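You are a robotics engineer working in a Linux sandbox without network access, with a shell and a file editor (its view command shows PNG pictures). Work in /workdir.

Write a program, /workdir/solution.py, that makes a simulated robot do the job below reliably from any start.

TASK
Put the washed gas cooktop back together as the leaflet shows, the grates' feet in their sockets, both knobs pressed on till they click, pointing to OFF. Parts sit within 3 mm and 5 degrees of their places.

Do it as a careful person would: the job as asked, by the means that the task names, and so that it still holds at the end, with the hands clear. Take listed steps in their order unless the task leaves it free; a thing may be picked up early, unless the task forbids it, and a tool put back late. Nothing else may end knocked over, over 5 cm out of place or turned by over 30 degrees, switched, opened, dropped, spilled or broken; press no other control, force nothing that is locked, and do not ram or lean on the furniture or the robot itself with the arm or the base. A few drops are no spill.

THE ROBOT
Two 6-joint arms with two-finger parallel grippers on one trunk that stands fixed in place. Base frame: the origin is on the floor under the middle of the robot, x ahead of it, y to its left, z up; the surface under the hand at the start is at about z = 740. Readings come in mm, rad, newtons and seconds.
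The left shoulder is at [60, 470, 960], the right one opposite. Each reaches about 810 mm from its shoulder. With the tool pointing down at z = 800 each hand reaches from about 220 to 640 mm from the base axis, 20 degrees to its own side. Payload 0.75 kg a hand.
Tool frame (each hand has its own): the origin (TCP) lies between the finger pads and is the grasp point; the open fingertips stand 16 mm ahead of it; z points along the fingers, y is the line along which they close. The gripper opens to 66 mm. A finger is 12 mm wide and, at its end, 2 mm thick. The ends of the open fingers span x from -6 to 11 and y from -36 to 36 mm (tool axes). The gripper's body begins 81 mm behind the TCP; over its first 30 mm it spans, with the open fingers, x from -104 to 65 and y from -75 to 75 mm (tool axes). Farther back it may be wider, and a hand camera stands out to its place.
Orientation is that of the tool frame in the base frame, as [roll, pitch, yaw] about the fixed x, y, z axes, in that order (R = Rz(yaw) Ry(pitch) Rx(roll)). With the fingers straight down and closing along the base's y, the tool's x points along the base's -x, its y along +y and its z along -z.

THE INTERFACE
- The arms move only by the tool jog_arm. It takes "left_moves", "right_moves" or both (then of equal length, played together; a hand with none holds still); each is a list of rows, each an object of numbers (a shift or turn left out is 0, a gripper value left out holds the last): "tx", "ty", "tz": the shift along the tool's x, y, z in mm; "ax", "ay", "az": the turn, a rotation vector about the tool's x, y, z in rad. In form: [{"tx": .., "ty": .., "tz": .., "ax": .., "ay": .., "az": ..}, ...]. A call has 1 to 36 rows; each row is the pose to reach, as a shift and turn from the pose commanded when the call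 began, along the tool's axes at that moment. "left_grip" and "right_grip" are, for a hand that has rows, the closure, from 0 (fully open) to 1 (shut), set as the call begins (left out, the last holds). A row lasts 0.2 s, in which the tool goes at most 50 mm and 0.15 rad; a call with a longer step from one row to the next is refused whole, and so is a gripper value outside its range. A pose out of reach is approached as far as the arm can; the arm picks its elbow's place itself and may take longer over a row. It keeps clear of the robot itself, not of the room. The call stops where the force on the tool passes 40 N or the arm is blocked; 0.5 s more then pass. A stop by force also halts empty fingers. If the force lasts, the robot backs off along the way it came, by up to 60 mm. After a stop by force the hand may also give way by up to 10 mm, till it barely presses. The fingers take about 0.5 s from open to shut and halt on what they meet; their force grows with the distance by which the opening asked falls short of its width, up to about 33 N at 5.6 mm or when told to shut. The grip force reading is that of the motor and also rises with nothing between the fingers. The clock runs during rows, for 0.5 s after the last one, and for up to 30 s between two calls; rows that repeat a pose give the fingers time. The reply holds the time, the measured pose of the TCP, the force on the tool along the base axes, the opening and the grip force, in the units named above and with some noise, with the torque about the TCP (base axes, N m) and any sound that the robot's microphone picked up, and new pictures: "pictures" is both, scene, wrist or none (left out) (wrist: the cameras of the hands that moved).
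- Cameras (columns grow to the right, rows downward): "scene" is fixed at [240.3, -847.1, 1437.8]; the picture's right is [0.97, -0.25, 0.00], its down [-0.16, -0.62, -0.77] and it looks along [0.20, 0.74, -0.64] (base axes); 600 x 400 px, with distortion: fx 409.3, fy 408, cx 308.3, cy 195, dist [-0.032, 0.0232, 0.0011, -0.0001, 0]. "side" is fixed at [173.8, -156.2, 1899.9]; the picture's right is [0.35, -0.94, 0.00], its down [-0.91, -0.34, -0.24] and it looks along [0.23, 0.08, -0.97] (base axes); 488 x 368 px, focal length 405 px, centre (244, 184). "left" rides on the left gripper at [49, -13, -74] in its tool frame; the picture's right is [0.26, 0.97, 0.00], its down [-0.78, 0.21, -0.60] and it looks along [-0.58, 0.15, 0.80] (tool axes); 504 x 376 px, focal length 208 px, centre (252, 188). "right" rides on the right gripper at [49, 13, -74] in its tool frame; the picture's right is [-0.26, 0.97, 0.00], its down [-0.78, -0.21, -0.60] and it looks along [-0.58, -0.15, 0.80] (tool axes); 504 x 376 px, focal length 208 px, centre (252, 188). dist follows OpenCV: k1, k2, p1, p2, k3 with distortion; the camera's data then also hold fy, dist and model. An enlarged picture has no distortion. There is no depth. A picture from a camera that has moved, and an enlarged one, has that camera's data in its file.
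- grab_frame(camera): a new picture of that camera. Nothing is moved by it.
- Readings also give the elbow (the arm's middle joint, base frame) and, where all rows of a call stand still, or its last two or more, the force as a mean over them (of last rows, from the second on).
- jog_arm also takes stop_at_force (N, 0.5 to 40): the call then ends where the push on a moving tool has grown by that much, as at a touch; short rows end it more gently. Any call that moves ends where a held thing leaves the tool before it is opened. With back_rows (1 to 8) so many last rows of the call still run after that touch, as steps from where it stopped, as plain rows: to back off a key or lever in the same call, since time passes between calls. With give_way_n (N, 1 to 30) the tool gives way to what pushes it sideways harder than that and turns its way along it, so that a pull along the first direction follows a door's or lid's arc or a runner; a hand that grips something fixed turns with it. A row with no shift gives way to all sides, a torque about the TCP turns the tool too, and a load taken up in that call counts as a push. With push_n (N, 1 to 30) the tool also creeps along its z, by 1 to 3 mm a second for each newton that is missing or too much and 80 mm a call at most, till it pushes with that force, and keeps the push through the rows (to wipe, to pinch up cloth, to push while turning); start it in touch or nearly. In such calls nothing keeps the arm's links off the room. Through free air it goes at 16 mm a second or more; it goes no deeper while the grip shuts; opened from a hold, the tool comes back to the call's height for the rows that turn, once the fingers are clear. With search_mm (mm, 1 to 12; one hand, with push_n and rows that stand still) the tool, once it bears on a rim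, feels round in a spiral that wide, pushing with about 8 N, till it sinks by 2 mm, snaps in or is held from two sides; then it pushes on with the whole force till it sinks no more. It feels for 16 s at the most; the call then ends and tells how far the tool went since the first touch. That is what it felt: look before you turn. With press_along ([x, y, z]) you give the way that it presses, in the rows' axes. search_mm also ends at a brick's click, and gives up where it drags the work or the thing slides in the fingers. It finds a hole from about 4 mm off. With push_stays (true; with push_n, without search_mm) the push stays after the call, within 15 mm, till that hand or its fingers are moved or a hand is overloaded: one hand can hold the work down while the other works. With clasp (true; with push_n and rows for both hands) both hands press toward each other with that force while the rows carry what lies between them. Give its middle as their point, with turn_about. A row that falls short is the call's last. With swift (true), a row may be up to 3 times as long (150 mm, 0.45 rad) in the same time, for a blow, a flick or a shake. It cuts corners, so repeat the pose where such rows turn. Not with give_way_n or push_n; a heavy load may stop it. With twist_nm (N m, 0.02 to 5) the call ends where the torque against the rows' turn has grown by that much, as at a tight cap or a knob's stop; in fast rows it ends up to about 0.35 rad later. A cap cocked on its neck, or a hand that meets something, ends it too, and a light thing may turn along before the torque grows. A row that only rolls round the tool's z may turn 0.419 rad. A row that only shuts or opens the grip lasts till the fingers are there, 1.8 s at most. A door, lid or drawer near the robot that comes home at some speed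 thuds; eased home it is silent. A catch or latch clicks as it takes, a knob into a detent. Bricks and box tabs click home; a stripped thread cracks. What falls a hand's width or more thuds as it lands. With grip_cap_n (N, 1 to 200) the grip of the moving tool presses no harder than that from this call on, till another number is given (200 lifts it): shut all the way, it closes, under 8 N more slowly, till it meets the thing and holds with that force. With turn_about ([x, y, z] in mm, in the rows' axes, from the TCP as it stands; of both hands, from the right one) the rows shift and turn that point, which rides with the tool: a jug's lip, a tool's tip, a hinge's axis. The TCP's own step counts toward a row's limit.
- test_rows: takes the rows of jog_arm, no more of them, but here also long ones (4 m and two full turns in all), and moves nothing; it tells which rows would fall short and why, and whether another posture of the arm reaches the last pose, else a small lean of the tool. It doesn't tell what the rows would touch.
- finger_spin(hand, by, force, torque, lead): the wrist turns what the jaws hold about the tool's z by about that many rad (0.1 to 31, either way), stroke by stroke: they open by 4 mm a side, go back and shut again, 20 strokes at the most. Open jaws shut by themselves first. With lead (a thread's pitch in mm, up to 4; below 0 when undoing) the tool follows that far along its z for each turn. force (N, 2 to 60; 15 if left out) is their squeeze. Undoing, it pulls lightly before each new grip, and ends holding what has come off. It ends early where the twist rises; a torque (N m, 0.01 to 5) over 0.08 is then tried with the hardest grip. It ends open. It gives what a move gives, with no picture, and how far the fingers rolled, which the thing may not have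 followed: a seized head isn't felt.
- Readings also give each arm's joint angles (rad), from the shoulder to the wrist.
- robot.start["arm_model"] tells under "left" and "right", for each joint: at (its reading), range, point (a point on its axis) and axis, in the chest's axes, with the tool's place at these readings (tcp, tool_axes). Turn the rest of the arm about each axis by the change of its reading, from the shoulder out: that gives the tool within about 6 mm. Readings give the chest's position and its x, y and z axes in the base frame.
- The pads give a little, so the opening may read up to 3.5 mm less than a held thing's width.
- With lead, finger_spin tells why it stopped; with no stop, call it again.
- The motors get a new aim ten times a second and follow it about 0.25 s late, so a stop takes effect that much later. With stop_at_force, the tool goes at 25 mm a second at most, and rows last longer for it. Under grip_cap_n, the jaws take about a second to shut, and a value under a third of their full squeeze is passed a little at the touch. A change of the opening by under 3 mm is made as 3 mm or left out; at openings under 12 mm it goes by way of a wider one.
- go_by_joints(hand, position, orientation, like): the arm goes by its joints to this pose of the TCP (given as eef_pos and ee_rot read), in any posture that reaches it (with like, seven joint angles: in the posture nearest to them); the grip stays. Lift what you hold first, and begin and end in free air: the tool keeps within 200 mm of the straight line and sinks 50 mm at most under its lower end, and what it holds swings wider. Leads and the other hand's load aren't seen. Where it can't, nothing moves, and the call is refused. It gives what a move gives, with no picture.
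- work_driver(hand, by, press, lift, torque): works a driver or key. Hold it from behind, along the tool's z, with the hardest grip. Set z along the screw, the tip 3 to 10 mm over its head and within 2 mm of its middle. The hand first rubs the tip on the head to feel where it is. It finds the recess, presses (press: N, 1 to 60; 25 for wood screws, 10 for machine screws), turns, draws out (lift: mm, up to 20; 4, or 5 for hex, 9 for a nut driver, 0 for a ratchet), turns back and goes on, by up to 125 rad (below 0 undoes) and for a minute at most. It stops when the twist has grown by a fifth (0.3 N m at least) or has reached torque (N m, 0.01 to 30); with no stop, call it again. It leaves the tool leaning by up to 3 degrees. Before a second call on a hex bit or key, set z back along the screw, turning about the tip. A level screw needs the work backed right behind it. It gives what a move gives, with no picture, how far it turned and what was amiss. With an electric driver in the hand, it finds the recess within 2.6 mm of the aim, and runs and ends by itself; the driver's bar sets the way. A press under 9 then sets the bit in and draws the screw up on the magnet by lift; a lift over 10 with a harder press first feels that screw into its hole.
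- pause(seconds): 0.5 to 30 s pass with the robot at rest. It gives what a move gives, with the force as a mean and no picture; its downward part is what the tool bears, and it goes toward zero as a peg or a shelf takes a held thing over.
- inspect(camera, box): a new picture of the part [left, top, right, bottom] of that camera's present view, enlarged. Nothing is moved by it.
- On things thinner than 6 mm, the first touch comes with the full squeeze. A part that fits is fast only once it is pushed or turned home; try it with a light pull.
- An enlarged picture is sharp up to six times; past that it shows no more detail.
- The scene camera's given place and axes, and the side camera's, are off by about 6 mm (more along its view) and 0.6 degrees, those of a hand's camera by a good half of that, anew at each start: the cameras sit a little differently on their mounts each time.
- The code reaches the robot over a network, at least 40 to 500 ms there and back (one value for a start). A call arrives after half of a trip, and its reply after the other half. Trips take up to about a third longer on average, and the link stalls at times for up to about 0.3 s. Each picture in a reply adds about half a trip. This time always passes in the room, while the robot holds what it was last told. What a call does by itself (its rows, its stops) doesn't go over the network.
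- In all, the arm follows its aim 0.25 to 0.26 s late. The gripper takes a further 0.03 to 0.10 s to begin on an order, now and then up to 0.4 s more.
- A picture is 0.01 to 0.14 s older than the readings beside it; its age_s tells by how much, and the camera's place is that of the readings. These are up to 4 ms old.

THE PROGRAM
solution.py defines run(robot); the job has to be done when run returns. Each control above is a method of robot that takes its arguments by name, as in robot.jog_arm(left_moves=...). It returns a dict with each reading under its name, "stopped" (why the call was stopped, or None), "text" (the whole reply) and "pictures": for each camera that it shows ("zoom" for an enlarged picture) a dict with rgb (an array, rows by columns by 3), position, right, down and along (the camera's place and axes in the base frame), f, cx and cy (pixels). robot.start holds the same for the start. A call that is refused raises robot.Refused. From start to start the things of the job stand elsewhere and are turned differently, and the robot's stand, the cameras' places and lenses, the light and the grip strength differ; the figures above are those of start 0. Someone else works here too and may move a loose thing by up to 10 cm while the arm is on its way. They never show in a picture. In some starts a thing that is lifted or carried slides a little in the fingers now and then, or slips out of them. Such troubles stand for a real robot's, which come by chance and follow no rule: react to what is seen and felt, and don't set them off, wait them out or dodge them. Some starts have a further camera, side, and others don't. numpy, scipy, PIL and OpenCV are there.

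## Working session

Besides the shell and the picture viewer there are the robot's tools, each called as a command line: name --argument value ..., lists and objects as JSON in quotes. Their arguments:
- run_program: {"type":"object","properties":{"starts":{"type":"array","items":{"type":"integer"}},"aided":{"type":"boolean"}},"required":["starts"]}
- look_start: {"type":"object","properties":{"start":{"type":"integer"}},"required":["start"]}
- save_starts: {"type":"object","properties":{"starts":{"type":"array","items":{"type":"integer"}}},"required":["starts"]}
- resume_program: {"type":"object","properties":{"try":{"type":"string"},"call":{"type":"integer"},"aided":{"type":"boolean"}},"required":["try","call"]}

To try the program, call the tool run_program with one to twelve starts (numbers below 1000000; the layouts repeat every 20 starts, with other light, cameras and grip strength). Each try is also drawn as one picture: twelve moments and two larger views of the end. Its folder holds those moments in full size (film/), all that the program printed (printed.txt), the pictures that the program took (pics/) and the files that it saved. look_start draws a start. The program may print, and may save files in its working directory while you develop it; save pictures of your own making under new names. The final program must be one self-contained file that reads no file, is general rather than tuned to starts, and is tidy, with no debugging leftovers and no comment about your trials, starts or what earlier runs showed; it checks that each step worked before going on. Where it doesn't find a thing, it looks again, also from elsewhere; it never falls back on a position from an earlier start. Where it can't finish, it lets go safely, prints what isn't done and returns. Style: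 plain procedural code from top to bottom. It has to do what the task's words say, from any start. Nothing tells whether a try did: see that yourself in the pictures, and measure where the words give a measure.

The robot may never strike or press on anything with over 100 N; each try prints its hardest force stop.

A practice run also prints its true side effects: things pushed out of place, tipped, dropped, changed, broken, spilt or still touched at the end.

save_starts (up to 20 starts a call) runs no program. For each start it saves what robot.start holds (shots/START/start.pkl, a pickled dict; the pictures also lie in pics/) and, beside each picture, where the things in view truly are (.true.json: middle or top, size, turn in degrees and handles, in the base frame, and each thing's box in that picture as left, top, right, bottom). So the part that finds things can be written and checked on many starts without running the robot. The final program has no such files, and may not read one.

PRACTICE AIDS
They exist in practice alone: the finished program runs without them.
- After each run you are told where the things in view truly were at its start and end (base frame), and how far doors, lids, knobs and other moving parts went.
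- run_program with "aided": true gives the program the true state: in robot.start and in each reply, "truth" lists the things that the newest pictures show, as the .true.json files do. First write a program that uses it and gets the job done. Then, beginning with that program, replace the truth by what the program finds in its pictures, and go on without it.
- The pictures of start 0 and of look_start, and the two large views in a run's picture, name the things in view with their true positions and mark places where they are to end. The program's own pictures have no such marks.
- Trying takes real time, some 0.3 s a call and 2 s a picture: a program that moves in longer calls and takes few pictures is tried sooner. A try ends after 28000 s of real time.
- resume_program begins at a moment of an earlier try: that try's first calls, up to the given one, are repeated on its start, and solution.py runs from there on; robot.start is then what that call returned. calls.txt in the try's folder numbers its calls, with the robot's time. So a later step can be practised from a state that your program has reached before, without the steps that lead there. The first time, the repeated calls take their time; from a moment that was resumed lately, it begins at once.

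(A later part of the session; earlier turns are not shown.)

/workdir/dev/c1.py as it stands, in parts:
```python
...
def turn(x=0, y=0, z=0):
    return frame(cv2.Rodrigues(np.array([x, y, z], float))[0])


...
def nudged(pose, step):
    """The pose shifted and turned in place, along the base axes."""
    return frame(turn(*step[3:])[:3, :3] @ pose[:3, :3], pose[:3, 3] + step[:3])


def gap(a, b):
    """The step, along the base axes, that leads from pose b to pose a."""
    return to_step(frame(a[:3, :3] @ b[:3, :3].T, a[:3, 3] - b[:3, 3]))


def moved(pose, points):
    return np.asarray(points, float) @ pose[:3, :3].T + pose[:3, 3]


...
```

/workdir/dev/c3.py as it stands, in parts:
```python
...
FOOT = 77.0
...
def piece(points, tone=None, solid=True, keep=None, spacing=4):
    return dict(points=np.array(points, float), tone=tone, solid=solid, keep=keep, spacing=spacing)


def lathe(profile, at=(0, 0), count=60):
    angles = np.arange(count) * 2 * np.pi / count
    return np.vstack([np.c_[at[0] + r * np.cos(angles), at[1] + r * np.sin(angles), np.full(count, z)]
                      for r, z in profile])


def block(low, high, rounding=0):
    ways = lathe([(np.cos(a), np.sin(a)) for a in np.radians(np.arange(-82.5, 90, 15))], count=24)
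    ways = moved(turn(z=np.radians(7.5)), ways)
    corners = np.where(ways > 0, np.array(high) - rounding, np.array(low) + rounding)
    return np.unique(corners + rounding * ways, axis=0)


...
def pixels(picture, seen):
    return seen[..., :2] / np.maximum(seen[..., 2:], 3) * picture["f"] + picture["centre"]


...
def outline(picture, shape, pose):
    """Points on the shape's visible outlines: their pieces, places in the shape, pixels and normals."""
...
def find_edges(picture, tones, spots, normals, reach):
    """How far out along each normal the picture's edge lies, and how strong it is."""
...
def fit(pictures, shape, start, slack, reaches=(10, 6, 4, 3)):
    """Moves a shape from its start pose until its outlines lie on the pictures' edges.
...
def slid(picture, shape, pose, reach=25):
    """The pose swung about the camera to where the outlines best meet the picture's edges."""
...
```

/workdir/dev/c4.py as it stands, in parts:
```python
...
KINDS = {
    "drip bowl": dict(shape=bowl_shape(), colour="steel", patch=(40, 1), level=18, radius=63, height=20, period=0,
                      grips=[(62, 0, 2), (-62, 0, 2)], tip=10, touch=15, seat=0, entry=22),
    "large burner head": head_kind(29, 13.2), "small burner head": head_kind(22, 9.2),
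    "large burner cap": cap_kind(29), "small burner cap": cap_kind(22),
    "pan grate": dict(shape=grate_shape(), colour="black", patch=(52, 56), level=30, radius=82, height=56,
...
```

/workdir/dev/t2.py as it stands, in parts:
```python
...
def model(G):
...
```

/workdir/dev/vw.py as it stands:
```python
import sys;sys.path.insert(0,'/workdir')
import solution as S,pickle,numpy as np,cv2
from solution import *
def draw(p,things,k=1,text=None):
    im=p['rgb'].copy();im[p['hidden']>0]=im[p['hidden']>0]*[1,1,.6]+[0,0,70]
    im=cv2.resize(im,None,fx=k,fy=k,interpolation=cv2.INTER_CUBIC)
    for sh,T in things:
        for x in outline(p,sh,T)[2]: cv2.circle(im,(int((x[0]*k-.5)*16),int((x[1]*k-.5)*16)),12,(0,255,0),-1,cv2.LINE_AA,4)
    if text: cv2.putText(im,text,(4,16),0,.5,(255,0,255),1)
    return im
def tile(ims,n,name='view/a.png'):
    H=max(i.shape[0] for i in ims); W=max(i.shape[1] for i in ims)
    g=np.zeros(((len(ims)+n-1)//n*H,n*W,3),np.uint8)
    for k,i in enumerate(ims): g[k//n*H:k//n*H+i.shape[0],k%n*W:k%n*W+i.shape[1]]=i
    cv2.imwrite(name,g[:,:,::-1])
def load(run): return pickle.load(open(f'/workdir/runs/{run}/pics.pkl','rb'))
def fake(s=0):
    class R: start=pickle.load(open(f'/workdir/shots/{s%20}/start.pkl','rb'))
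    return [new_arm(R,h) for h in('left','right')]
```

run_program --starts '[0]' --aided true

```text
start 0: the program ran to its end; ended at 1195 s after 487 calls; force stops 10, the hardest at 43 N; side effects: none; picture: runs/016_start0/film.png
truly, at the start (base frame, mm): gas cooktop middle [512.0, -2.0, 782.0], turned -89.0 degrees; drip bowl middle [353.0, 293.0, 750.0], turned 105.0 degrees; large burner head middle [318.0, -143.0, 753.0], turned 168.0 degrees; large burner cap middle [293.0, 59.0, 747.0], turned 57.0 degrees; pan grate middle [652.0, 339.0, 768.0], turned 66.0 degrees; drip bowl middle [374.0, -361.0, 750.0], turned -105.0 degrees; small burner head middle [328.0, 161.0, 753.0], turned -77.0 degrees; small burner cap middle [249.0, -58.0, 747.0], turned 134.0 degrees; pan grate middle [615.0, -345.0, 768.0], turned 165.0 degrees; burner knob middle [520.0, 501.0, 753.0], turned 80.0 degrees; burner knob middle [420.0, -483.0, 753.0], turned 20.0 degrees
truly, at the end (base frame, mm): gas cooktop middle [512.0, -2.0, 782.0], turned -89.0 degrees; drip bowl middle [529.0, 97.0, 812.0], turned -163.0 degrees; large burner head middle [530.0, 98.0, 825.0], turned -136.0 degrees; large burner cap middle [530.0, 98.0, 839.0], turned 105.0 degrees; pan grate middle [529.0, 98.0, 830.0], turned 1.0 degrees; drip bowl middle [532.0, -101.0, 812.0], turned 177.0 degrees; small burner head middle [531.0, -102.0, 825.0], turned -46.0 degrees; small burner cap middle [531.0, -102.0, 839.0], turned 59.0 degrees; pan grate middle [543.0, -359.0, 768.0], turned 159.0 degrees; burner knob middle [402.0, 97.0, 818.0], turned -103.0 degrees; burner knob middle [404.0, -103.0, 817.0], turned -83.0 degrees
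ool's z of: [1.92, -4.014]
chest position: [-0.3, 0.0, 960.0]
chest axes: [[1.0, 0.0, 0.0002], [0.0, 1.0, 0.0], [-0.0002, 0.0, 1.0]]
stops so far: 9, the hardest at 43 N
    held 0.85 [-0.3  0.5  0.1] [ 1.8 -2.7  2.6] 32.4
    top 1.0 18 [0.1 0.  0.2] [0. 0. 0.]
  at [ 0.7  0.4 -0.8] [ 1.6 -0.8  5.4] [-1.1 -2.  10.6]
time: 1177.3
left_eef_pos: [280.7, 494.4, 1059.3]
left_ee_rot: [-3.103, 0.192, -3.095]
left_wrist_force: [-0.2, -0.8, -0.2]
left_mean force: [0.08, 0.16, 0.06]
left_torque: [0.0, 0.0, 0.02]
left_opening: 36.4
left_grasp_force: 0.0
left_joint angles: [-0.164, -0.581, 0.0, 2.112, 0.061, 1.426, -0.126]
left_elbow: [-52.8, 451.0, 1243.0]
right_eef_pos: [411.9, -105.4, 824.9]
right_ee_rot: [-3.114, 0.061, 2.93]
right_wrist_force: [-5.3, -6.7, 20.8]
right_mean force: [-3.73, -5.69, 20.47]
right_torque: [-0.3, 0.26, 0.03]
right_opening: 32.4
right_grasp_force: 33.1
right_joint angles: [0.829, 0.681, 0.0, 1.342, -0.073, 1.112, 1.072]
right_elbow: [218.9, -296.9, 1155.0]
right joints allow a turn about the tool's z of: [1.92, -4.014]
chest position: [-0.5, -0.1, 960.0]
chest axes: [[1.0, 0.0, 0.0005], [0.0, 1.0, 0.0001], [-0.0005, -0.0001, 1.0]]
stops so far: 9, the hardest at 43 N
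    held 0.88 [-0.5  0.1  0.5] [0.9 0.7 1.7] 32.4
    top 1.0 19 [ 0.2  0.1 -0. ] [0. 0. 0.]
  at [ 0.7  0.6 -1.2] [ 2.7 -0.3  7.1] [-5.3 -6.7 20.8]
time: 1181.6
left_eef_pos: [280.6, 494.5, 1059.3]
left_ee_rot: [-3.103, 0.192, -3.095]
left_wrist_force: [0.0, -0.7, -0.6]
left_mean force: [0.17, -0.05, 0.11]
left_torque: [0.02, 0.02, -0.04]
left_opening: 36.4
left_grasp_force: 0.1
left_joint angles: [-0.164, -0.581, 0.0, 2.112, 0.061, 1.426, -0.126]
left_elbow: [-52.8, 451.0, 1243.0]
right_eef_pos: [413.1, -106.7, 818.0]
right_ee_rot: [-3.121, 0.066, 2.925]
right_wrist_force: [0.7, 1.3, 5.3]
right_mean force: [-9.69, -12.69, 28.66]
right_torque: [-0.17, -0.13, -0.02]
right_opening: 32.4
right_grasp_force: 32.8
right_joint angles: [0.826, 0.688, 0.0, 1.358, -0.075, 1.084, 1.077]
right_elbow: [219.9, -296.1, 1154.0]
right joints allow a turn about the tool's z of: [1.92, -4.014]
chest position: [-0.2, 0.0, 960.0]
chest axes: [[1.0, 0.0001, 0.0002], [-0.0001, 1.0, 0.0], [-0.0002, 0.0, 1.0]]
heard: snap
stops so far: 10, the hardest at 43
    held 0.87 [-1.8  0.4  6. ] [-0.4  0.4  1. ] 32.4
    top 1.0 14 [-0.1 -0.1 -0.1] [ 0. -0.  0.]
  at [ 0.4 -0.1 -2. ] [ 2.6 -0.3  7.7] [0.7 1.3 5.3]
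    top 1.0 56 [-0.3  0.1  0.3] [-0. -0. -0.]
  placed 1.0 [ 0.7 -0.4 -3. ] [-1.8 -0.9  2.6]
```

```bash
cd /workdir; grep -v -E "^(left|right|chest|time|stops)" runs/016_start0/printed.txt | cut -c1-170
```

```text
calibrated 12 [-0.3  0.  -0.2  2.1  0.7  2.3] [-0.2 -0.2  0.1  1.3 -0.8  1.7] [502.9   0.7] -89.39 1.64
drip bowl left 0.62 6.0 (62, 0, 2)
    look 0.69 [1.4 1.8 0.2] [ 0.9 -0.1 -2.9]
    look 0.46 [ 0.  -1.1 -3.4] [ 0.1  0.3 -1. ]
    look 0.39 [-0.9 -0.5 -0. ] [ 0.   0.6 -8.4]
  grip [ 0.   0.5 -0.1] 3.6
    held 0.49 [ 0.2 -0.1 -2.7] [ 0.8 -0.4 -0.6] 3.6
    held 0.77 [ 2.3 -0.5 -0.7] [ 4.4 -3.9  0. ] 3.2
    held 0.2 [ 0.2 -0.3 -0.1] [ 0.2 -1.8  0.3] 3.2
    top 0.95 21 [-0.5  0.7 -0.7] [0.1 0.1 0. ]
  at [-2.9  1.9 90.4] [ 0.2  0.2 -0. ] [-7.8  4.8 -1.4]
    held 0.0 [0. 0. 0.] [0. 0. 0.] 3.2
    top 1.0 29 [ 0.5 -0.3  0.5] [ 0.  0. -0.]
  at [-0.7 -1.3 46.3] [-0.  0. -0.] [ 0.5 -1.1  2.6]
    held 0.04 [ 1.6 -0.8  1.2] [0.5 1.  0. ] 2.9
    top 0.94 34 [-0.  -0.1  0.1] [-0.  0. -0.]
  at [ 0.4 -0.5 25. ] [0.  0.2 0.2] [-5.9  4.2 -0.1]
    held 0.0 [0. 0. 0.] [0. 0. 0.] 6.5
    top 1.0 42 [ 0.4 -0.6  0. ] [-0.  0. -0.]
  at [2.6 0.9 1.1] [-0.2 -0.3  0.2] [ 0.2  5.5 12.6]
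    top 1.0 49 [-0.2  0.5  0.4] [ 0.   0.  -0.1]
  placed 0.02 [ 2.3 -1.5  3.3] [-3.1 -4.2  0.2]
drip bowl right 0.67 6.0 (-62, 0, 2)
    look 0.98 [ 3.7  3.4 -0.4] [-0.3 -0.2 -3.3]
    look 0.88 [ 0.5  0.4 -0.1] [-0.4 -0.  -8.2]
    look 0.84 [-0.2  0.2  0.6] [ 0.1  0.5 -7.5]
  grip [-0.9 -0.2 -0.4] 4.3
    held 0.87 [ 2.6 -2.7 -0.6] [-0.   0.7  0.4] 4.3
    held 0.95 [ 1.2  2.7 -1.7] [-4.  -2.   0.2] 1.8
    held 0.2 [-0.3  0.5 -0.6] [-0.3 -1.1  0. ] 1.8
    top 1.0 20 [-0.2  0.2  1.4] [-0.2 -0.1  0. ]
  at [ 1.4 -1.4 90.2] [-0.1  0.3 -0.1] [-2.8 -2.3  0.2]
    held 0.0 [0. 0. 0.] [0. 0. 0.] 1.8
    top 1.0 28 [ 0.1  0.1 -0. ] [ 0. -0.  0.]
  at [ 3.2  0.7 48.8] [ 0.3 -0.  -0.2] [2.5 0.7 2. ]
    held 0.02 [1.8 0.8 1.4] [-0.5  1.1 -0.1] 1.8
    top 1.0 38 [-0.1  0.  -0.1] [ 0. -0. -0.]
  at [ 2.1  0.1 26. ] [-0.3 -0.2 -0. ] [4.5 3.6 1.8]
    held 0.07 [1.9 1.4 2.7] [ 1.5 -1.7 -0.2] 1.8
    top 1.0 53 [ 0.3  0.1 -0.1] [ 0. -0.  0.]
  at [1.4 0.6 2.3] [ 0.  -0.4 -0. ] [-1.3 -3.1 10.2]
    top 1.0 56 [-0.5 -0.  -0.8] [-0.1  0.1 -0. ]
  placed 0.06 [ 0.1 -1.4  2.1] [ 2.6 -6.2 -0.2]
large burner head left 54.91 30.0 (0, 0, 58)
    look 0.93 [ 4.7 -0.1  0.1] [ 0.1 -1.2  1.5]
    look 0.88 [ 0.1 -0.8  0.1] [-0.1  0.4 -0.8]
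    look 0.7 [-0.3 -0.7  0.3] [-0.4  0.2  0.5]
  grip [-0.3 -0.9  0.7] 55.8
    held 0.75 [1.  1.  0.4] [-0.1  0.1 -0.6] 55.8
    held 0.94 [-0.4  1.   0.7] [1.  0.3 0.2] 55.8
    held 0.94 [ 0.3  0.1 -0.2] [ 0.2 -0.2  0.9] 55.8
    top 1.0 46 [1.7 1.1 0.3] [ 0.   0.1 -0.1]
  at [-3.2 -0.3 83.9] [0.5 0.2 1.2] [-6.5  5.8 -2.2]
    held 0.93 [-0.  0.  0.] [ 0.1 -0.1 -0.6] 55.8
    top 1.0 19 [ 1.9  0.6 -1.1] [-0.  0. -0.]
  at [-1.1 -2.2 36.1] [ 0.2  0.  -0.7] [ 1.2 -1.3  0.8]
    held 0.88 [-0.1 -0.   0.1] [-0.  -0.  -0.1] 55.8
    top 0.0 3 [0. 0. 0.] [0. 0. 0.]
  at [ 0.5  0.1 15.6] [0.2 0.1 0.1] [ 0.1  0.  -1.7]
    held 0.01 [ 0.2 -0.6 -0. ] [0.4 0.1 0. ] 52.2
    top 0.0 0 [0. 0. 0.] [0. 0. 0.]
  at [ 4.   0.6 -0.1] [0.8 0.8 0.4] [ 2.9 -1.6 -0.8]
    top 1.0 54 [-2.4 -0.5  1.3] [-0.   0.   0.1]
  placed 1.0 [-0.3 -0.9 -1.2] [ 0.4 -0.1 -0.5]
small burner head right 60.36 46.0 (0, 0, 44)
    look 0.97 [ 3.   2.9 -0.4] [ 0.7 -0.4 13.3]
    look 0.79 [ 1.4  1.1 -0.6] [ 0.  -0.1 -2.9]
    look 0.7 [0.3 0.3 0.4] [-0.1  0.5  1.3]
  grip [-0.8 -0.2 -1.1] 41.8
    held 0.92 [-0.1 -0.5 -0.5] [ 0.1  0.6 -0.4] 41.8
    held 0.82 [ 0.1 -0.8  0.3] [-0.6 -1.   0.4] 41.8
    held 0.9 [ 0.1 -0.3 -0.5] [0.1 0.3 0. ] 41.4
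    top 1.0 67 [-0.3  1.9  0.8] [ 0.1 -0.1  0.1]
  at [-2.8  1.4 85.4] [0.5 0.5 0.1] [-8.  -4.  -1.1]
    held 0.83 [-0.  -0.3  0. ] [-0.5  0.   0.1] 41.4
    top 1.0 57 [-0.1  0.2 -0.4] [ 0.  -0.  -0.1]
  at [ 1.2 -2.9 35.1] [-0.3  0.5  0.4] [ 1.3 -0.8  0.3]
    held 0.87 [ 0.2  1.  -0.4] [0.3 0.1 0.2] 41.4
    top 1.0 48 [-0.3  0.6  0.5] [ 0. -0.  0.]
  at [ 1.3 -0.4 15.9] [ 0.4 -0.4  0.3] [-3.  -1.4 -0.3]
    held 0.6 [ 0.3 -1.   0.1] [-0.9 -0.8 -0.2] 41.4
    top 1.0 29 [-0.2  0.  -0.4] [-0. -0.  0.]
  at [ 0.3 -1.1  0.7] [-1.2  0.5 -0.1] [2.4 2.3 0.2]
    top 1.0 80 [ 0.3 -1.2  0.1] [-0.   0.1 -0.1]
  placed 0.98 [ 0.5  0.2 -1. ] [-0.2 -0.1 -0. ]
large burner cap left 11.49 14.0 (0, 0, 58)
    look 0.9 [ 2.  -1.1 -1.5] [ 0.2 -0.8  7.7]
    look 0.78 [-0.   0.1  1.3] [-0.6  0.5  0.4]
    look 0.56 [-0.1 -1.3 -0.6] [ 0.4  0.  -0.8]
  grip [-0.1  0.  -0.1] 56.5
    held 0.59 [-0.2  0.5  0.6] [0.  0.3 0.8] 56.5
    held 0.94 [-0.1  0.   0.1] [-0.2  0.5 -0.1] 56.5
    held 0.84 [-0.   0.  -0.1] [ 0.2 -0.2  0.1] 56.5
    top 0.99 80 [-0.5  0.4 -0.1] [ 0.1 -0.1 -0.1]
  at [  0.5  -0.9 104.1] [ 0.5 -1.1  0.3] [-10.    8.7  -4.7]
    held 0.61 [0.1 0.  0. ] [0.  0.2 0.7] 56.5
    top 1.0 103 [ 0.2 -0.7  0. ] [0.1 0.  0. ]
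  at [ 1.3 -0.8 29.8] [-0.1 -0.   0.6] [ 1.2 -2.2  1.6]
    held 0.58 [-0.5  0.1  0.5] [ 0.5  0.4 -0.5] 56.5
    top 1.0 111 [ 0.1 -0.2 -0.2] [-0.   0.1 -0.1]
  at [0. 0. 9.] [ 0.4  0.2 -0.1] [-2.5  1.4  0.2]
    held 0.75 [-0.   0.7 -0.8] [-4.6 -3.2  0.2] 56.5
    top 1.0 114 [ 0.6  0.  -0.4] [-0.   0.1 -0. ]
  at [ 1.7 -0.2  3.2] [-0.9 -6.3  0.2] [ 2.1 -5.6 34.1]
    top 1.0 131 [-0.7  0.5  0.7] [ 0.  -0.2  0.1]
  placed 0.86 [ 0.1  1.  -0.1] [ 0.8 -0.4  0.4]
small burner cap right 0.73 14.0 (0, 0, 44)
    look 0.92 [ 1.9  2.6 -0.6] [ 0.6 -0.7  0.1]
    look 0.94 [ 0.3  0.6 -0.1] [ 0.3 -0.  -0.2]
    look 0.86 [-0.  -0.3 -0.1] [-0.2  0.3 -3.1]
  grip [-0.5 -0.2  0.4] 42.5
    held 0.84 [ 1.   0.4 -0.3] [-0.2 -0.1  0.6] 42.5
    held 1.0 [ 0. -0.  0.] [-0.3 -0.2  0.4] 42.5
    held 0.94 [-0.1  0.   0. ] [-0.   0.1  0.1] 42.5
    top 1.0 39 [ 0.4 -0.2  0.1] [0.1 0.1 0.1]
  at [-7.1  0.7 94. ] [-0.1  0.4  0.7] [-9.9 -8.3 -3.9]
    held 0.86 [ 0.3  0.1 -0.4] [-0.1 -0.4  1.1] 42.5
    top 1.0 54 [ 0.1 -0.   0. ] [-0. -0. -0.]
  at [-2.6  3.  37.8] [-0.1 -0.3  1.8] [2.7 1.6 1.5]
    held 0.46 [-1.3 -0.3  1.2] [-2.4 -1.5  0.2] 42.5
    top 1.0 26 [-0.2  0.2  0.1] [0. 0. 0.]
  at [ 0.3 -0.3  9.5] [-0.  -0.1 -0. ] [-3.  -2.3 -0.4]
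    held 0.88 [-0.7 -0.2 -0.6] [ 2.  -3.5 -0.6] 42.5
    top 1.0 23 [ 0.1 -0.3  0.2] [-0. -0.  0.]
  at [1.  0.6 2. ] [-0.1 -4.6 -0.5] [-2.7 -1.9  7.4]
    top 1.0 74 [ 0.1  0.3 -0.5] [-0.   0.  -0.1]
  placed 0.96 [-0.1  0.4 -0.1] [-0.1 -0.7 -0.1]
pan grate left 65.98 14.0 (-52.2, 0, 57.5)
    look 0.9 [ 1.1  4.8 -0.1] [ 0.7 -0.4  0.7]
    look 0.82 [ 0.2 -0.5 -0.1] [-0.3 -0.3  0.1]
    look 0.78 [ 0.3 -0.2 -0.5] [-0.  -0.6  0.2]
  grip [-0.2 -0.5  1. ] 56.9
    held 0.76 [-0.2  0.9  0.2] [-0.  -0.  -0.1] 56.9
    held 0.82 [ 0.8 -0.2  0.1] [-0.3 -0.8 -0. ] 56.9
    held 0.81 [-0.  0.  0.] [0.  0.1 0. ] 56.9
    top 0.8 82 [-1.5  0.7 -0.3] [-0.2 -0.3 -0.3]
  at [-2.1 -1.3 79.5] [-1.1  1.1  0.7] [-9.   8.3 -6.7]
    held 0.81 [-0.   0.1  0.1] [ 0.  -0.1  0. ] 56.9
    top 0.68 53 [ 0.2 -0.5  0.2] [0.1 0.1 0.2]
  at [ 0.6 -0.7 24.9] [-0.3  0.2  0. ] [ 2.1 -1.5 -1.5]
    held 0.71 [ 0.1 -0.2 -0.1] [-0.2 -0.1 -0.1] 56.9
    top 0.66 56 [ 0.2 -0.1  0.3] [0.1 0.1 0.1]
  at [1.5 0.7 9.7] [ 0.1  0.  -0.3] [-0.7  0.7 -4.4]
    held 0.69 [ 0.1 -0.2  0.1] [-0.4 -0.1  0.1] 56.9
    top 0.67 55 [ 0.4 -0.2 -0.6] [0. 0. 0.]
  at [2.2 1.5 5.6] [ 0.7 -0.7 -0.1] [-4.8  4.  35.4]
    top 0.79 61 [0.1 1.4 0.6] [-0.   0.1 -0.1]
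  placed 0.8 [ 1.1 -0.4  0.6] [ 0.5 -0.   0.3]
pan grate right 65.75 10.0 (-52.2, 0, 57.5)
    look 0.97 [3.7 2.9 1. ] [ 0.2 -0.8 -0.4]
    look 0.33 [ -4.8 -14.6  -3.1] [-3.4  2.2 -4.7]
    look 0.28 [ -1.6 -13.   -2.4] [-3.2  1.2 -4. ]
  grip [ -6.4  -0.9 -15.4] 0.0
    held 0.06 [-1.4 -1.6 -0.7] [ 0.  -0.3 -1.2] 0.0
    held 0.22 [-2.9 -1.   1.9] [ 1.7 -0.2 -3.8] 0.0
burner knob left 4.62 2.0 (0, 3.141592653589793, 14)
    look 1.0 [ 0.5  4.8 -4.2] [1.4 0.3 0.9]
    look 1.0 [ 0.5 -0.2  0.7] [-0.  -0.4  0.8]
    look 0.95 [ 0.2 -0.6 -0. ] [-0.4 -0.1 -0.1]
  grip [-0.2  0.6 -1. ] 34.6
    held 0.98 [-0.4  1.4  0.6] [-0.5 -0.2 -1.1] 34.6
    held 0.98 [-0.  -0.1 -0.1] [-0.8  0.2 -1.2] 34.6
    held 0.82 [0.5 0.5 2.1] [ 0.3 -1.6  1.1] 34.6
    top 0.95 83 [-0.1 -1.1  0.3] [-0.1  0.5 -0.1]
  at [-0.3  4.5 90.4] [ 1.  -1.8  1.6] [-6.   6.1 -0.4]
    held 1.0 [-0.4 -0.4 -1.5] [ 0.1  1.6 -1. ] 34.6
    top 0.94 49 [ 0.1 -0.2 -0.4] [ 0.  -0.1 -0.1]
  at [ 1.4 -2.  43.3] [ 0.2  1.3 -1. ] [ 0.9 -0.3  1.9]
    held 0.96 [ 0.   0.1 -0. ] [0.1 0.3 0.1] 34.6
    top 0.89 27 [-0.1  0.2  0.8] [ 0. -0.  0.]
  at [ 0.7 -0.1 23.8] [0.2 0.3 0.1] [0.6 0.  0.8]
    held 0.43 [-2.2 -1.8  6.8] [-3.9  0.  -5.2] 32.4
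    top 0.0 11 [0. 0. 0.] [0. 0. 0.]
  at [-1.9  0.4 -9.6] [2.2 2.4 0.3] [ 4.9 -0.7  5. ]
    held 0.13 [-2.   1.   3.2] [0.7 0.5 0.6] 32.4
    top 0.0 11 [0. 0. 0.] [0. 0. 0.]
  at [-1.7  0.2 -9.7] [2.1 2.3 0.3] [3.2 0.9 8.9]
    held 0.29 [-3.7 -2.6  1.3] [-1.3 -3.6 -0.4] 32.4
    top 1.0 12 [-0.2 -0.2 -0.5] [ 0. -0.  0.]
  at [-1.3  0.1 -9.5] [1.9 2.1 0.4] [ 1.8  4.  20.8]
    held 0.12 [-2.6  0.6  3. ] [0.9 0.5 1.2] 32.4
    top 1.0 13 [ 0.1 -0.2 -0.2] [ 0. -0.  0.]
  at [-1.  -0.1 -9.4] [1.7 1.9 0.8] [-2.1  7.8 32.6]
    top 0.89 28 [-0.1  0.8  0.8] [ 0. -0. -0.]
  placed 0.86 [-1.5 -0.4 -2.8] [-3.   0.3 -7.6]
burner knob right 2.73 2.0 (0, 0, 14)
    look 1.0 [ 4.4  3.3 -1.4] [ 0.8 -1.4 -2.2]
    look 1.0 [0.2 0.2 0.2] [0.3 0.1 0.7]
    look 0.96 [-0.4  0.3  0.1] [0.2 0.4 2.1]
  grip [0.4 0.4 0.6] 34.6
    held 0.96 [ 0.1  0.2 -0.5] [-0.1  0.5  1.1] 34.6
    held 1.0 [-0.  0. -0.] [-0.4  1.   2.3] 34.6
    held 0.92 [-0.2 -0.3 -0.4] [-3.   1.1  6.8] 33.5
    top 1.0 59 [ 0.  -0.4 -0.2] [-0.1  0.1  0. ]
  at [ 0.1 -1.6 90.1] [-3.2  1.5  6.6] [-5.7 -6.6 -0.2]
    held 0.87 [ 0.   0.1 -0. ] [ 1.5 -0.9  3.2] 33.1
    top 1.0 59 [0.1 0.1 0.2] [-0. -0.  0.]
  at [ 1.   2.5 47.5] [ 1.5 -1.   3.6] [0.7 1.6 2.8]
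    held 0.9 [-0.2  0.1  0.2] [0.7 0.1 2.1] 33.1
    top 1.0 62 [-0.2 -0.3 -0.3] [ 0.1 -0.  -0. ]
  at [ 0.4  0.2 24.5] [0.8 0.1 1.8] [-4.7 -6.8 -0.7]
    held 0.9 [-0.5  0.1  0.2] [-0.1  2.1  2.6] 32.8
    top 1.0 18 [ 0.1 -0.  -0. ] [0. 0. 0.]
  at [ 0.  -0.1  0.5] [-0.2  2.1  2.8] [-0.5 -1.6  3.4]
    held 0.85 [-0.3  0.5  0.1] [ 1.8 -2.7  2.6] 32.4
    top 1.0 18 [0.1 0.  0.2] [0. 0. 0.]
  at [ 0.7  0.4 -0.8] [ 1.6 -0.8  5.4] [-1.1 -2.  10.6]
    held 0.88 [-0.5  0.1  0.5] [0.9 0.7 1.7] 32.4
    top 1.0 19 [ 0.2  0.1 -0. ] [0. 0. 0.]
  at [ 0.7  0.6 -1.2] [ 2.7 -0.3  7.1] [-5.3 -6.7 20.8]
heard: snap
    held 0.87 [-1.8  0.4  6. ] [-0.4  0.4  1. ] 32.4
    top 1.0 14 [-0.1 -0.1 -0.1] [ 0. -0.  0.]
  at [ 0.4 -0.1 -2. ] [ 2.6 -0.3  7.7] [0.7 1.3 5.3]
    top 1.0 56 [-0.3  0.1  0.3] [-0. -0. -0.]
  placed 1.0 [ 0.7 -0.4 -3. ] [-1.8 -0.9  2.6]
```

View /workdir/runs/016_start0/film.png

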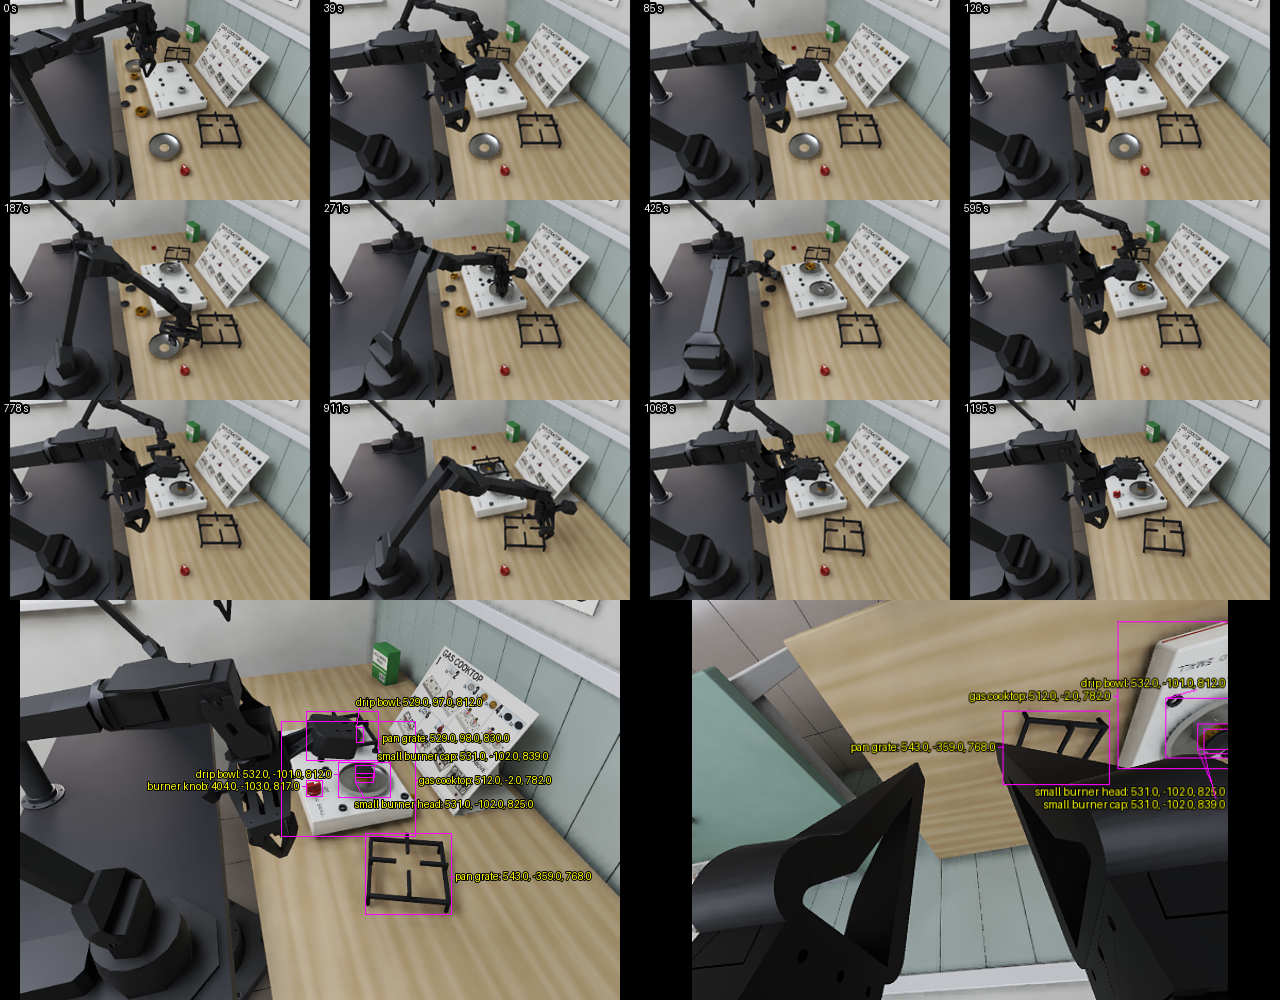

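```bash
cd /workdir && grep -n -E "heard|stopped|stops so far|mean force" runs/016_start0/printed.txt | grep -v "\[0\.\|\[-0\." | cut -c1-150; cat > dev/a5.py <<'E'
from vw import *
P=load('016_start0')
L=[p for p in P if p.get('name')=='pan grate' and p['tag']=='look'][3:5]
K=[p for p in P if p.get('name')=='burner knob']
print([p['tag'] for p in K])
ims=[draw(p,[(KINDS[p['name']]['shape'],p['found'])]) for p in L]
for i in (2,4,8,11):
    p=K[i];im=draw(p,[(KINDS[p['name']]['shape'],p['found'])],3)
    u,v=(pixels(p,moved(inv(p['pose']),p['found'][:3,3]+[0,0,12]))*3).astype(int)
    ims.append(im[max(0,v-188):v+188,max(0,u-252):u+252])
tile(ims,3)
E
python3 dev/a5.py
```

```text
179:left_mean force: [3.58, 0.85, 11.13]
197:stops so far: 9, the hardest at 43 N
205:left_mean force: [1.44, 3.69, 20.62]
223:stops so far: 9, the hardest at 43 N
231:left_mean force: [-2.02, 7.14, 30.97]
249:stops so far: 9, the hardest at 43 N
287:right_mean force: [-1.77, -3.38, 12.21]
296:stops so far: 9, the hardest at 43 N
313:right_mean force: [-3.73, -5.69, 20.47]
322:stops so far: 9, the hardest at 43 N
339:right_mean force: [-9.69, -12.69, 28.66]
348:heard: snap
349:stops so far: 10, the hardest at 43
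['look', 'look', 'look', 'held', 'held', 'held', 'held', 'held', 'held', 'held', 'held', 'held', 'placed', 'look', 'look', 'look', 'held', 'held', 'held', 'held', 'held', 'held', 'held', 'held', 'held', 'placed']
```

View /workdir/view/a.png

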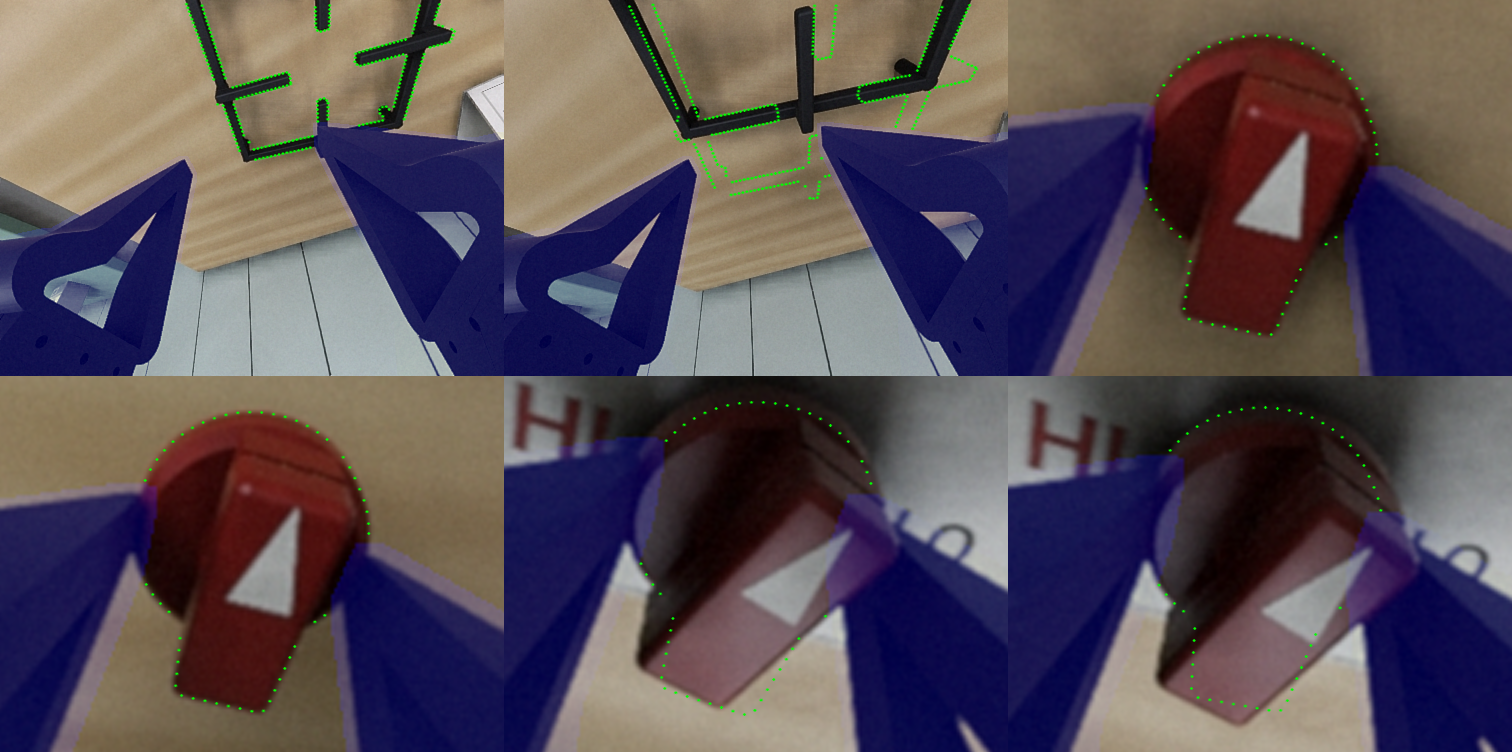

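```bash
cd /workdir && cat > dev/bb.py <<'E'
from vw import *
def sd(pic,part,pose,pts):
    flat=pixels(pic,moved(inv(pic['pose'])@pose,part['points']))
    h=cv2.convexHull(flat.astype(np.float32),returnPoints=False).ravel();a=flat[h];e=np.roll(a,-1,0)-a
    L=norm(e,axis=1);k=L>1e-4;n=np.c_[e[:,1],-e[:,0]][k]/L[k,None]
    return (pts@n.T-(a[k]*n).sum(1)).max(1)
def bundle(views,model,G,free,reaches=(8,5,3,3),slack=(10,10,10,.1,.1,.1),thr=3):
    """views: list of dict(pics, pose)"""
    G=dict(G);sl=np.array(slack)
    for v in views: v['p0']=v['pose']
    for reach in reaches:
        sh=model(G)
        for v in views:
            v['m']=[]
            for p in v['pics']:
                parts,_,spots,nr=outline(p,sh,v['pose'])
                if not len(parts): continue
                o,s=find_edges(p,np.array([sh[k]['tone'] for k in parts]),spots,nr,reach*p.get('k',1))
                for k in set(parts):
                    g=(parts==k)&(s>thr)
                    if g.any(): v['m'].append((p,k,(spots+o[:,None]*nr)[g]))
        def res(v,sh,pose): return np.concatenate([sd(p,sh[k],pose,e)/p.get('k',1) for p,k,e in v['m']]+[[0]])
        for it in range(5):
            sh=model(G);dsh=[model(dict(G,**{f:G[f]+.02})) for f in free];nf=len(free)
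            A=np.eye(nf)*.02;b=np.zeros(nf);st=[];R=[]
            for v in views:
                r=res(v,sh,v['pose']);R.append(r)
                Jg=np.array([(res(v,s,v['pose'])-r)/.02 for s in dsh]).T.reshape(len(r),nf)
                h=np.array([.02]*3+[4e-4]*3)
                Jp=np.array([(res(v,sh,nudged(v['pose'],np.eye(6)[i]*h[i]))-r)/h[i] for i in range(6)]).T
                w=1/(1+(r/max(.6,reach/(2+it)))**2)**2
                pr=np.diag(1/np.array(v.get('slack',sl))**2)
                C=inv(Jp.T@(Jp*w[:,None])+pr);B=Jg.T@(Jp*w[:,None]);gp=Jp.T@(w*r)+pr@gap(v['pose'],v['p0'])
                A+=Jg.T@(Jg*w[:,None])-B@C@B.T;b+=Jg.T@(w*r)-B@C@gp;st.append((C,B,gp))
            d=-np.linalg.solve(A,b) if nf else np.zeros(0)
            for f,x in zip(free,d): G[f]+=x
            for v,(C,B,gp) in zip(views,st): v['pose']=nudged(v['pose'],-C@(gp+B.T@d))
        R=np.concatenate(R)
    print(len(R),round(np.median(abs(R)),3),round((abs(R)<1).mean(),2),{k:round(float(G[k]),2) for k in free},np.sqrt(np.diag(inv(A))).round(2))
    return G
def crop(p,things,at,k,w=504,h=376):
    im=draw(p,things,k);u,v=(pixels(p,moved(inv(p['pose']),at))*k).astype(int)
    u=int(np.clip(u-w//2,0,max(0,im.shape[1]-w)));v=int(np.clip(v-h//2,0,max(0,im.shape[0]-h)))
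    return im[v:v+h,u:u+w]
E
cat > dev/a6.py <<'E'
from bb import *
P=load('015_start0')
K=[p for p in P if p.get('name')=='burner knob' and p['tag'] in('show','lookzoom')]
ims=[cv2.resize(p['rgb'],None,fx=1.5,fy=1.5,interpolation=cv2.INTER_CUBIC)[40:520] for p in K]
tile(ims,2)
E
python3 dev/a6.py
```

```text
(no output)
```

View /workdir/view/a.png

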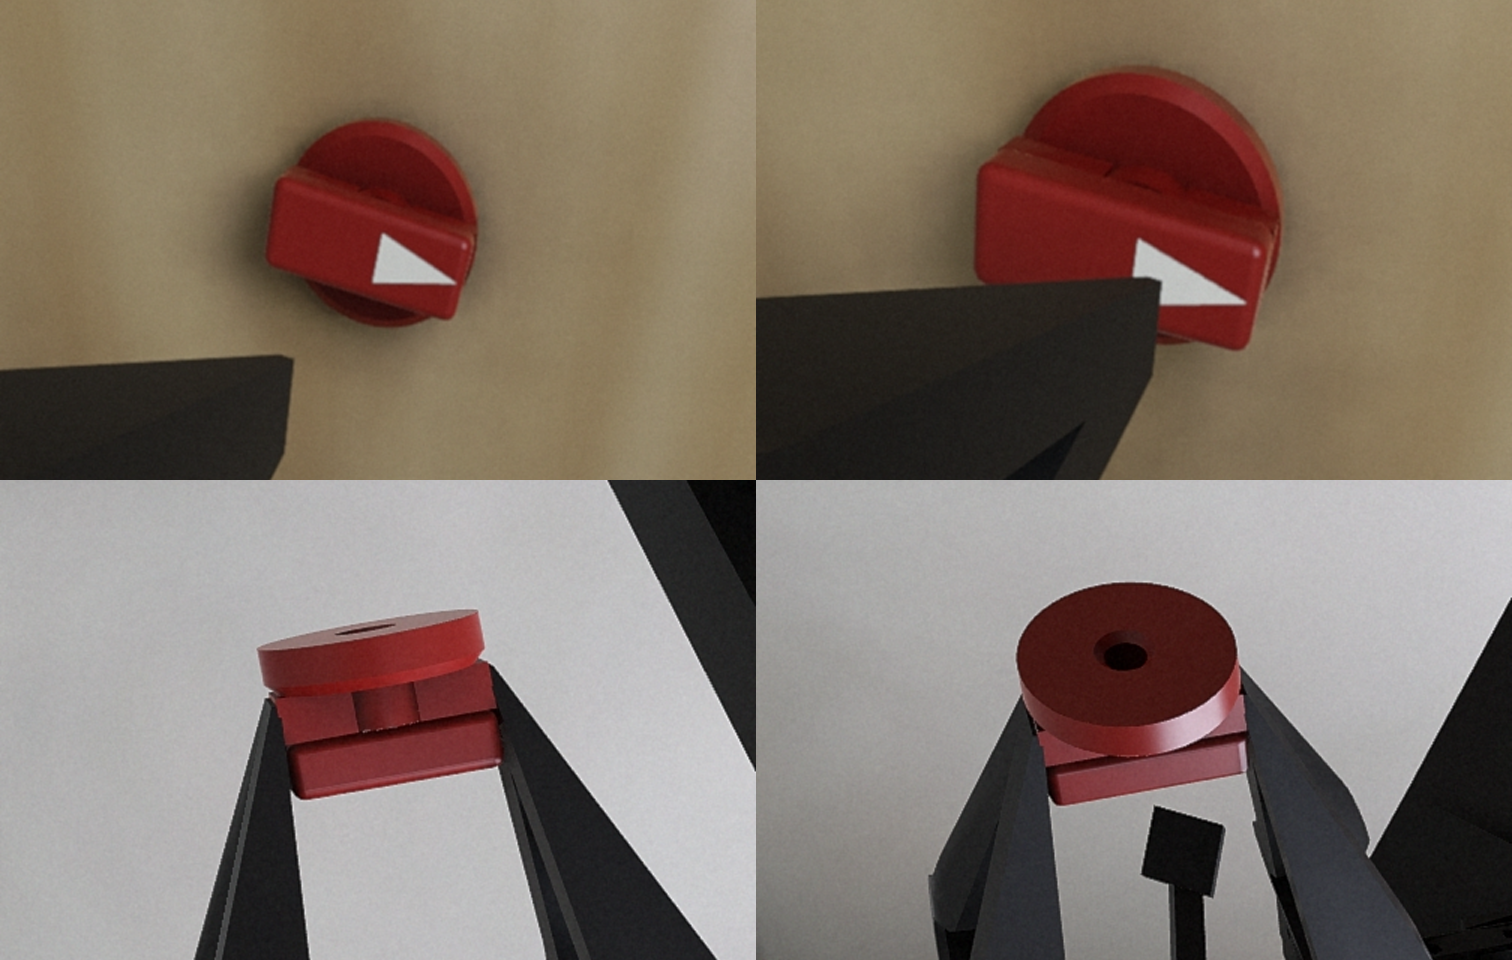

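```bash
cd /workdir && cat > dev/a6.py <<'E'
from bb import *
P=load('015_start0')+load('016_start0')
def views(name,model,tags=('look','held','show','placed','lookzoom'),least=.75):
    V=[]
    for p in P:
        if p.get('name')==name and p['tag'] in tags:
            p['k']=p['f']/208 if p['tag'] in('show','lookzoom') else 1
            p['k']=max(1,p['k']/2)
            if p['tag']=='lookzoom': continue
            st=slid(p,model,p['found'],70 if p['tag']=='show' else 6)
            pose,sc=fit([p],model,st,(8,8,8,.05,.05,.05),(12,8,5,3,3))
            if sc>(least if p['tag']!='show' else .4): V.append(dict(pics=[p],pose=pose,slack=(10,10,10,.02,.02,.1) if p['tag'] in('look','placed') else (10,10,10,.1,.1,.1)))
    print(name,len(V),[v['pics'][0]['tag'][0] for v in V])
    return V
def knob(G): return [piece(lathe([(18,0),(18,G['h']),(G['r2'],8)]),'red'),piece(block((-G['l'],-G['w'],17),(G['l'],G['w'],G['top']),G['ro']),'red'),piece(block((-G['l2'],-G['w2'],8),(G['l2'],G['w2'],17)),'red')]
G=dict(h=6,r2=16,l=17,w=7,top=25,ro=1.5,l2=17,w2=6)
V=views('burner knob',knob(G));G=bundle(V,knob,G,['h','l','w','top','l2','w2'])
ims=[crop(v['pics'][0],[(knob(G),v['pose'])],v['pose'][:3,3]+[0,0,12],3 if v['pics'][0]['tag']!='show' else 1,300,260) for v in V[:10]]
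for name,R,s in(('large burner head',29,13.2),('small burner head',22,9.2)):
    def head(G): return [piece(lathe([(R,G['z0']),(R,G['z1']),(G['rt'],26)]),'brass'),piece(lathe([(G['s'],0),(G['s'],12)]),'brass')]
    G=dict(z0=12,z1=25,rt=R-1,s=s);V=views(name,head(G));G=bundle(V,head,G,['z0','z1','s'])
    ims+=[crop(v['pics'][0],[(head(G),v['pose'])],v['pose'][:3,3]+[0,0,12],2 if v['pics'][0]['tag']!='show' else 1,300,260) for v in V[:5]]
tile(ims,5)
for name,R in(('large burner cap',29),('small burner cap',22)):
    def cap(G): return [piece(lathe([(R,G['z0']),(R,11),(R*.7,G['m']),(R*.35,13.4)]),'black'),piece(lathe([(G['s']-1.5,0),(G['s'],1.5),(G['s'],6)]),'black')]
    G=dict(z0=6,m=12.5,s=R-7.5);V=views(name,cap(G));G=bundle(V,cap,G,['z0','m','s'])
def grate(G):
    shape=[]
    for q in range(4):
        shape+=[piece(moved(turn(z=q*np.pi/2),x),'black') for x in(block((-FOOT,G['c']-G['w'],G['z0']),(FOOT,G['c']+G['w'],G['z1']),.8),block((-G['pw'],G['in'],G['p0']),(G['pw'],G['out'],56),.8),block((-G['qw'],G['q0'],34),(G['qw'],G['q1'],48)),lathe([(G['f']-1.5,0),(G['f'],2),(G['f'],G['ft'])],(FOOT,FOOT),16))]
    return shape
G={'c':77,'w':4,'z0':26,'z1':34,'pw':3.3,'in':23.5,'p0':48,'out':81,'qw':3.3,'q0':73,'q1':81,'f':4,'ft':34}
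V=views('pan grate',grate(G),least=.65);G=bundle(V,grate,G,[k for k in G if k!='c'])
tile([draw(v['pics'][0],[(grate(G),v['pose'])]) for v in V[::2][:6]],3,'view/b.png')
E
time python3 dev/a6.py
```

```text
burner knob 27 ['l', 'l', 'h', 's', 's', 'l', 'l', 'l', 'h', 'h', 'h', 'h', 'h', 'p', 'l', 'l', 'l', 'h', 'h', 'h', 'h', 'h', 'h', 'h', 'h', 'h', 'p']
1258 0.082 0.96 {'h': 6.01, 'l': 16.89, 'w': 7.2, 'top': 25.29, 'l2': 17.63, 'w2': 6.09} [0.4 0.2 0.1 0.3 0.2 0.4]
large burner head 12 ['l', 'l', 'h', 's', 's', 'l', 'l', 'h', 'h', 'h', 'h', 'p']
970 0.106 0.95 {'z0': 12.29, 'z1': 25.7, 's': 12.66} [0.4 0.5 0.5]
small burner head 11 ['l', 'l', 'l', 'l', 'l', 'h', 'h', 'h', 'h', 'h', 'p']
611 0.181 0.91 {'z0': 12.03, 'z1': 25.98, 's': 8.83} [0.2 0.3 0.1]
large burner cap 9 ['l', 'l', 'h', 'l', 'l', 'h', 'h', 'h', 'p']
678 0.105 0.94 {'z0': 5.4, 'm': 12.5, 's': 21.5} [0.5 7.1 7.1]
small burner cap 12 ['l', 'l', 'h', 's', 's', 'l', 'l', 'l', 'h', 'h', 'h', 'p']
772 0.091 0.94 {'z0': 6.0, 'm': 13.62, 's': 14.38} [0.2 0.3 0.3]
pan grate 16 ['l', 'l', 'h', 's', 's', 'l', 'l', 'l', 'h', 'h', 'h', 'h', 'h', 'h', 'p', 'l']
4477 0.117 0.99 {'w': 3.77, 'z0': 26.97, 'z1': 35.79, 'pw': 3.17, 'in': 24.35, 'p0': 46.65, 'out': 80.54, 'qw': 2.97, 'q0': 71.41, 'q1': 80.76, 'f': 3.86, 'ft': 35.95} [0.  0.1 0.1 0.  0.1 0.1 0.1 0.2 0.1 0.4 0.1 0.6]
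real	0m11.305s
user	0m10.986s
sys	0m0.427s
```

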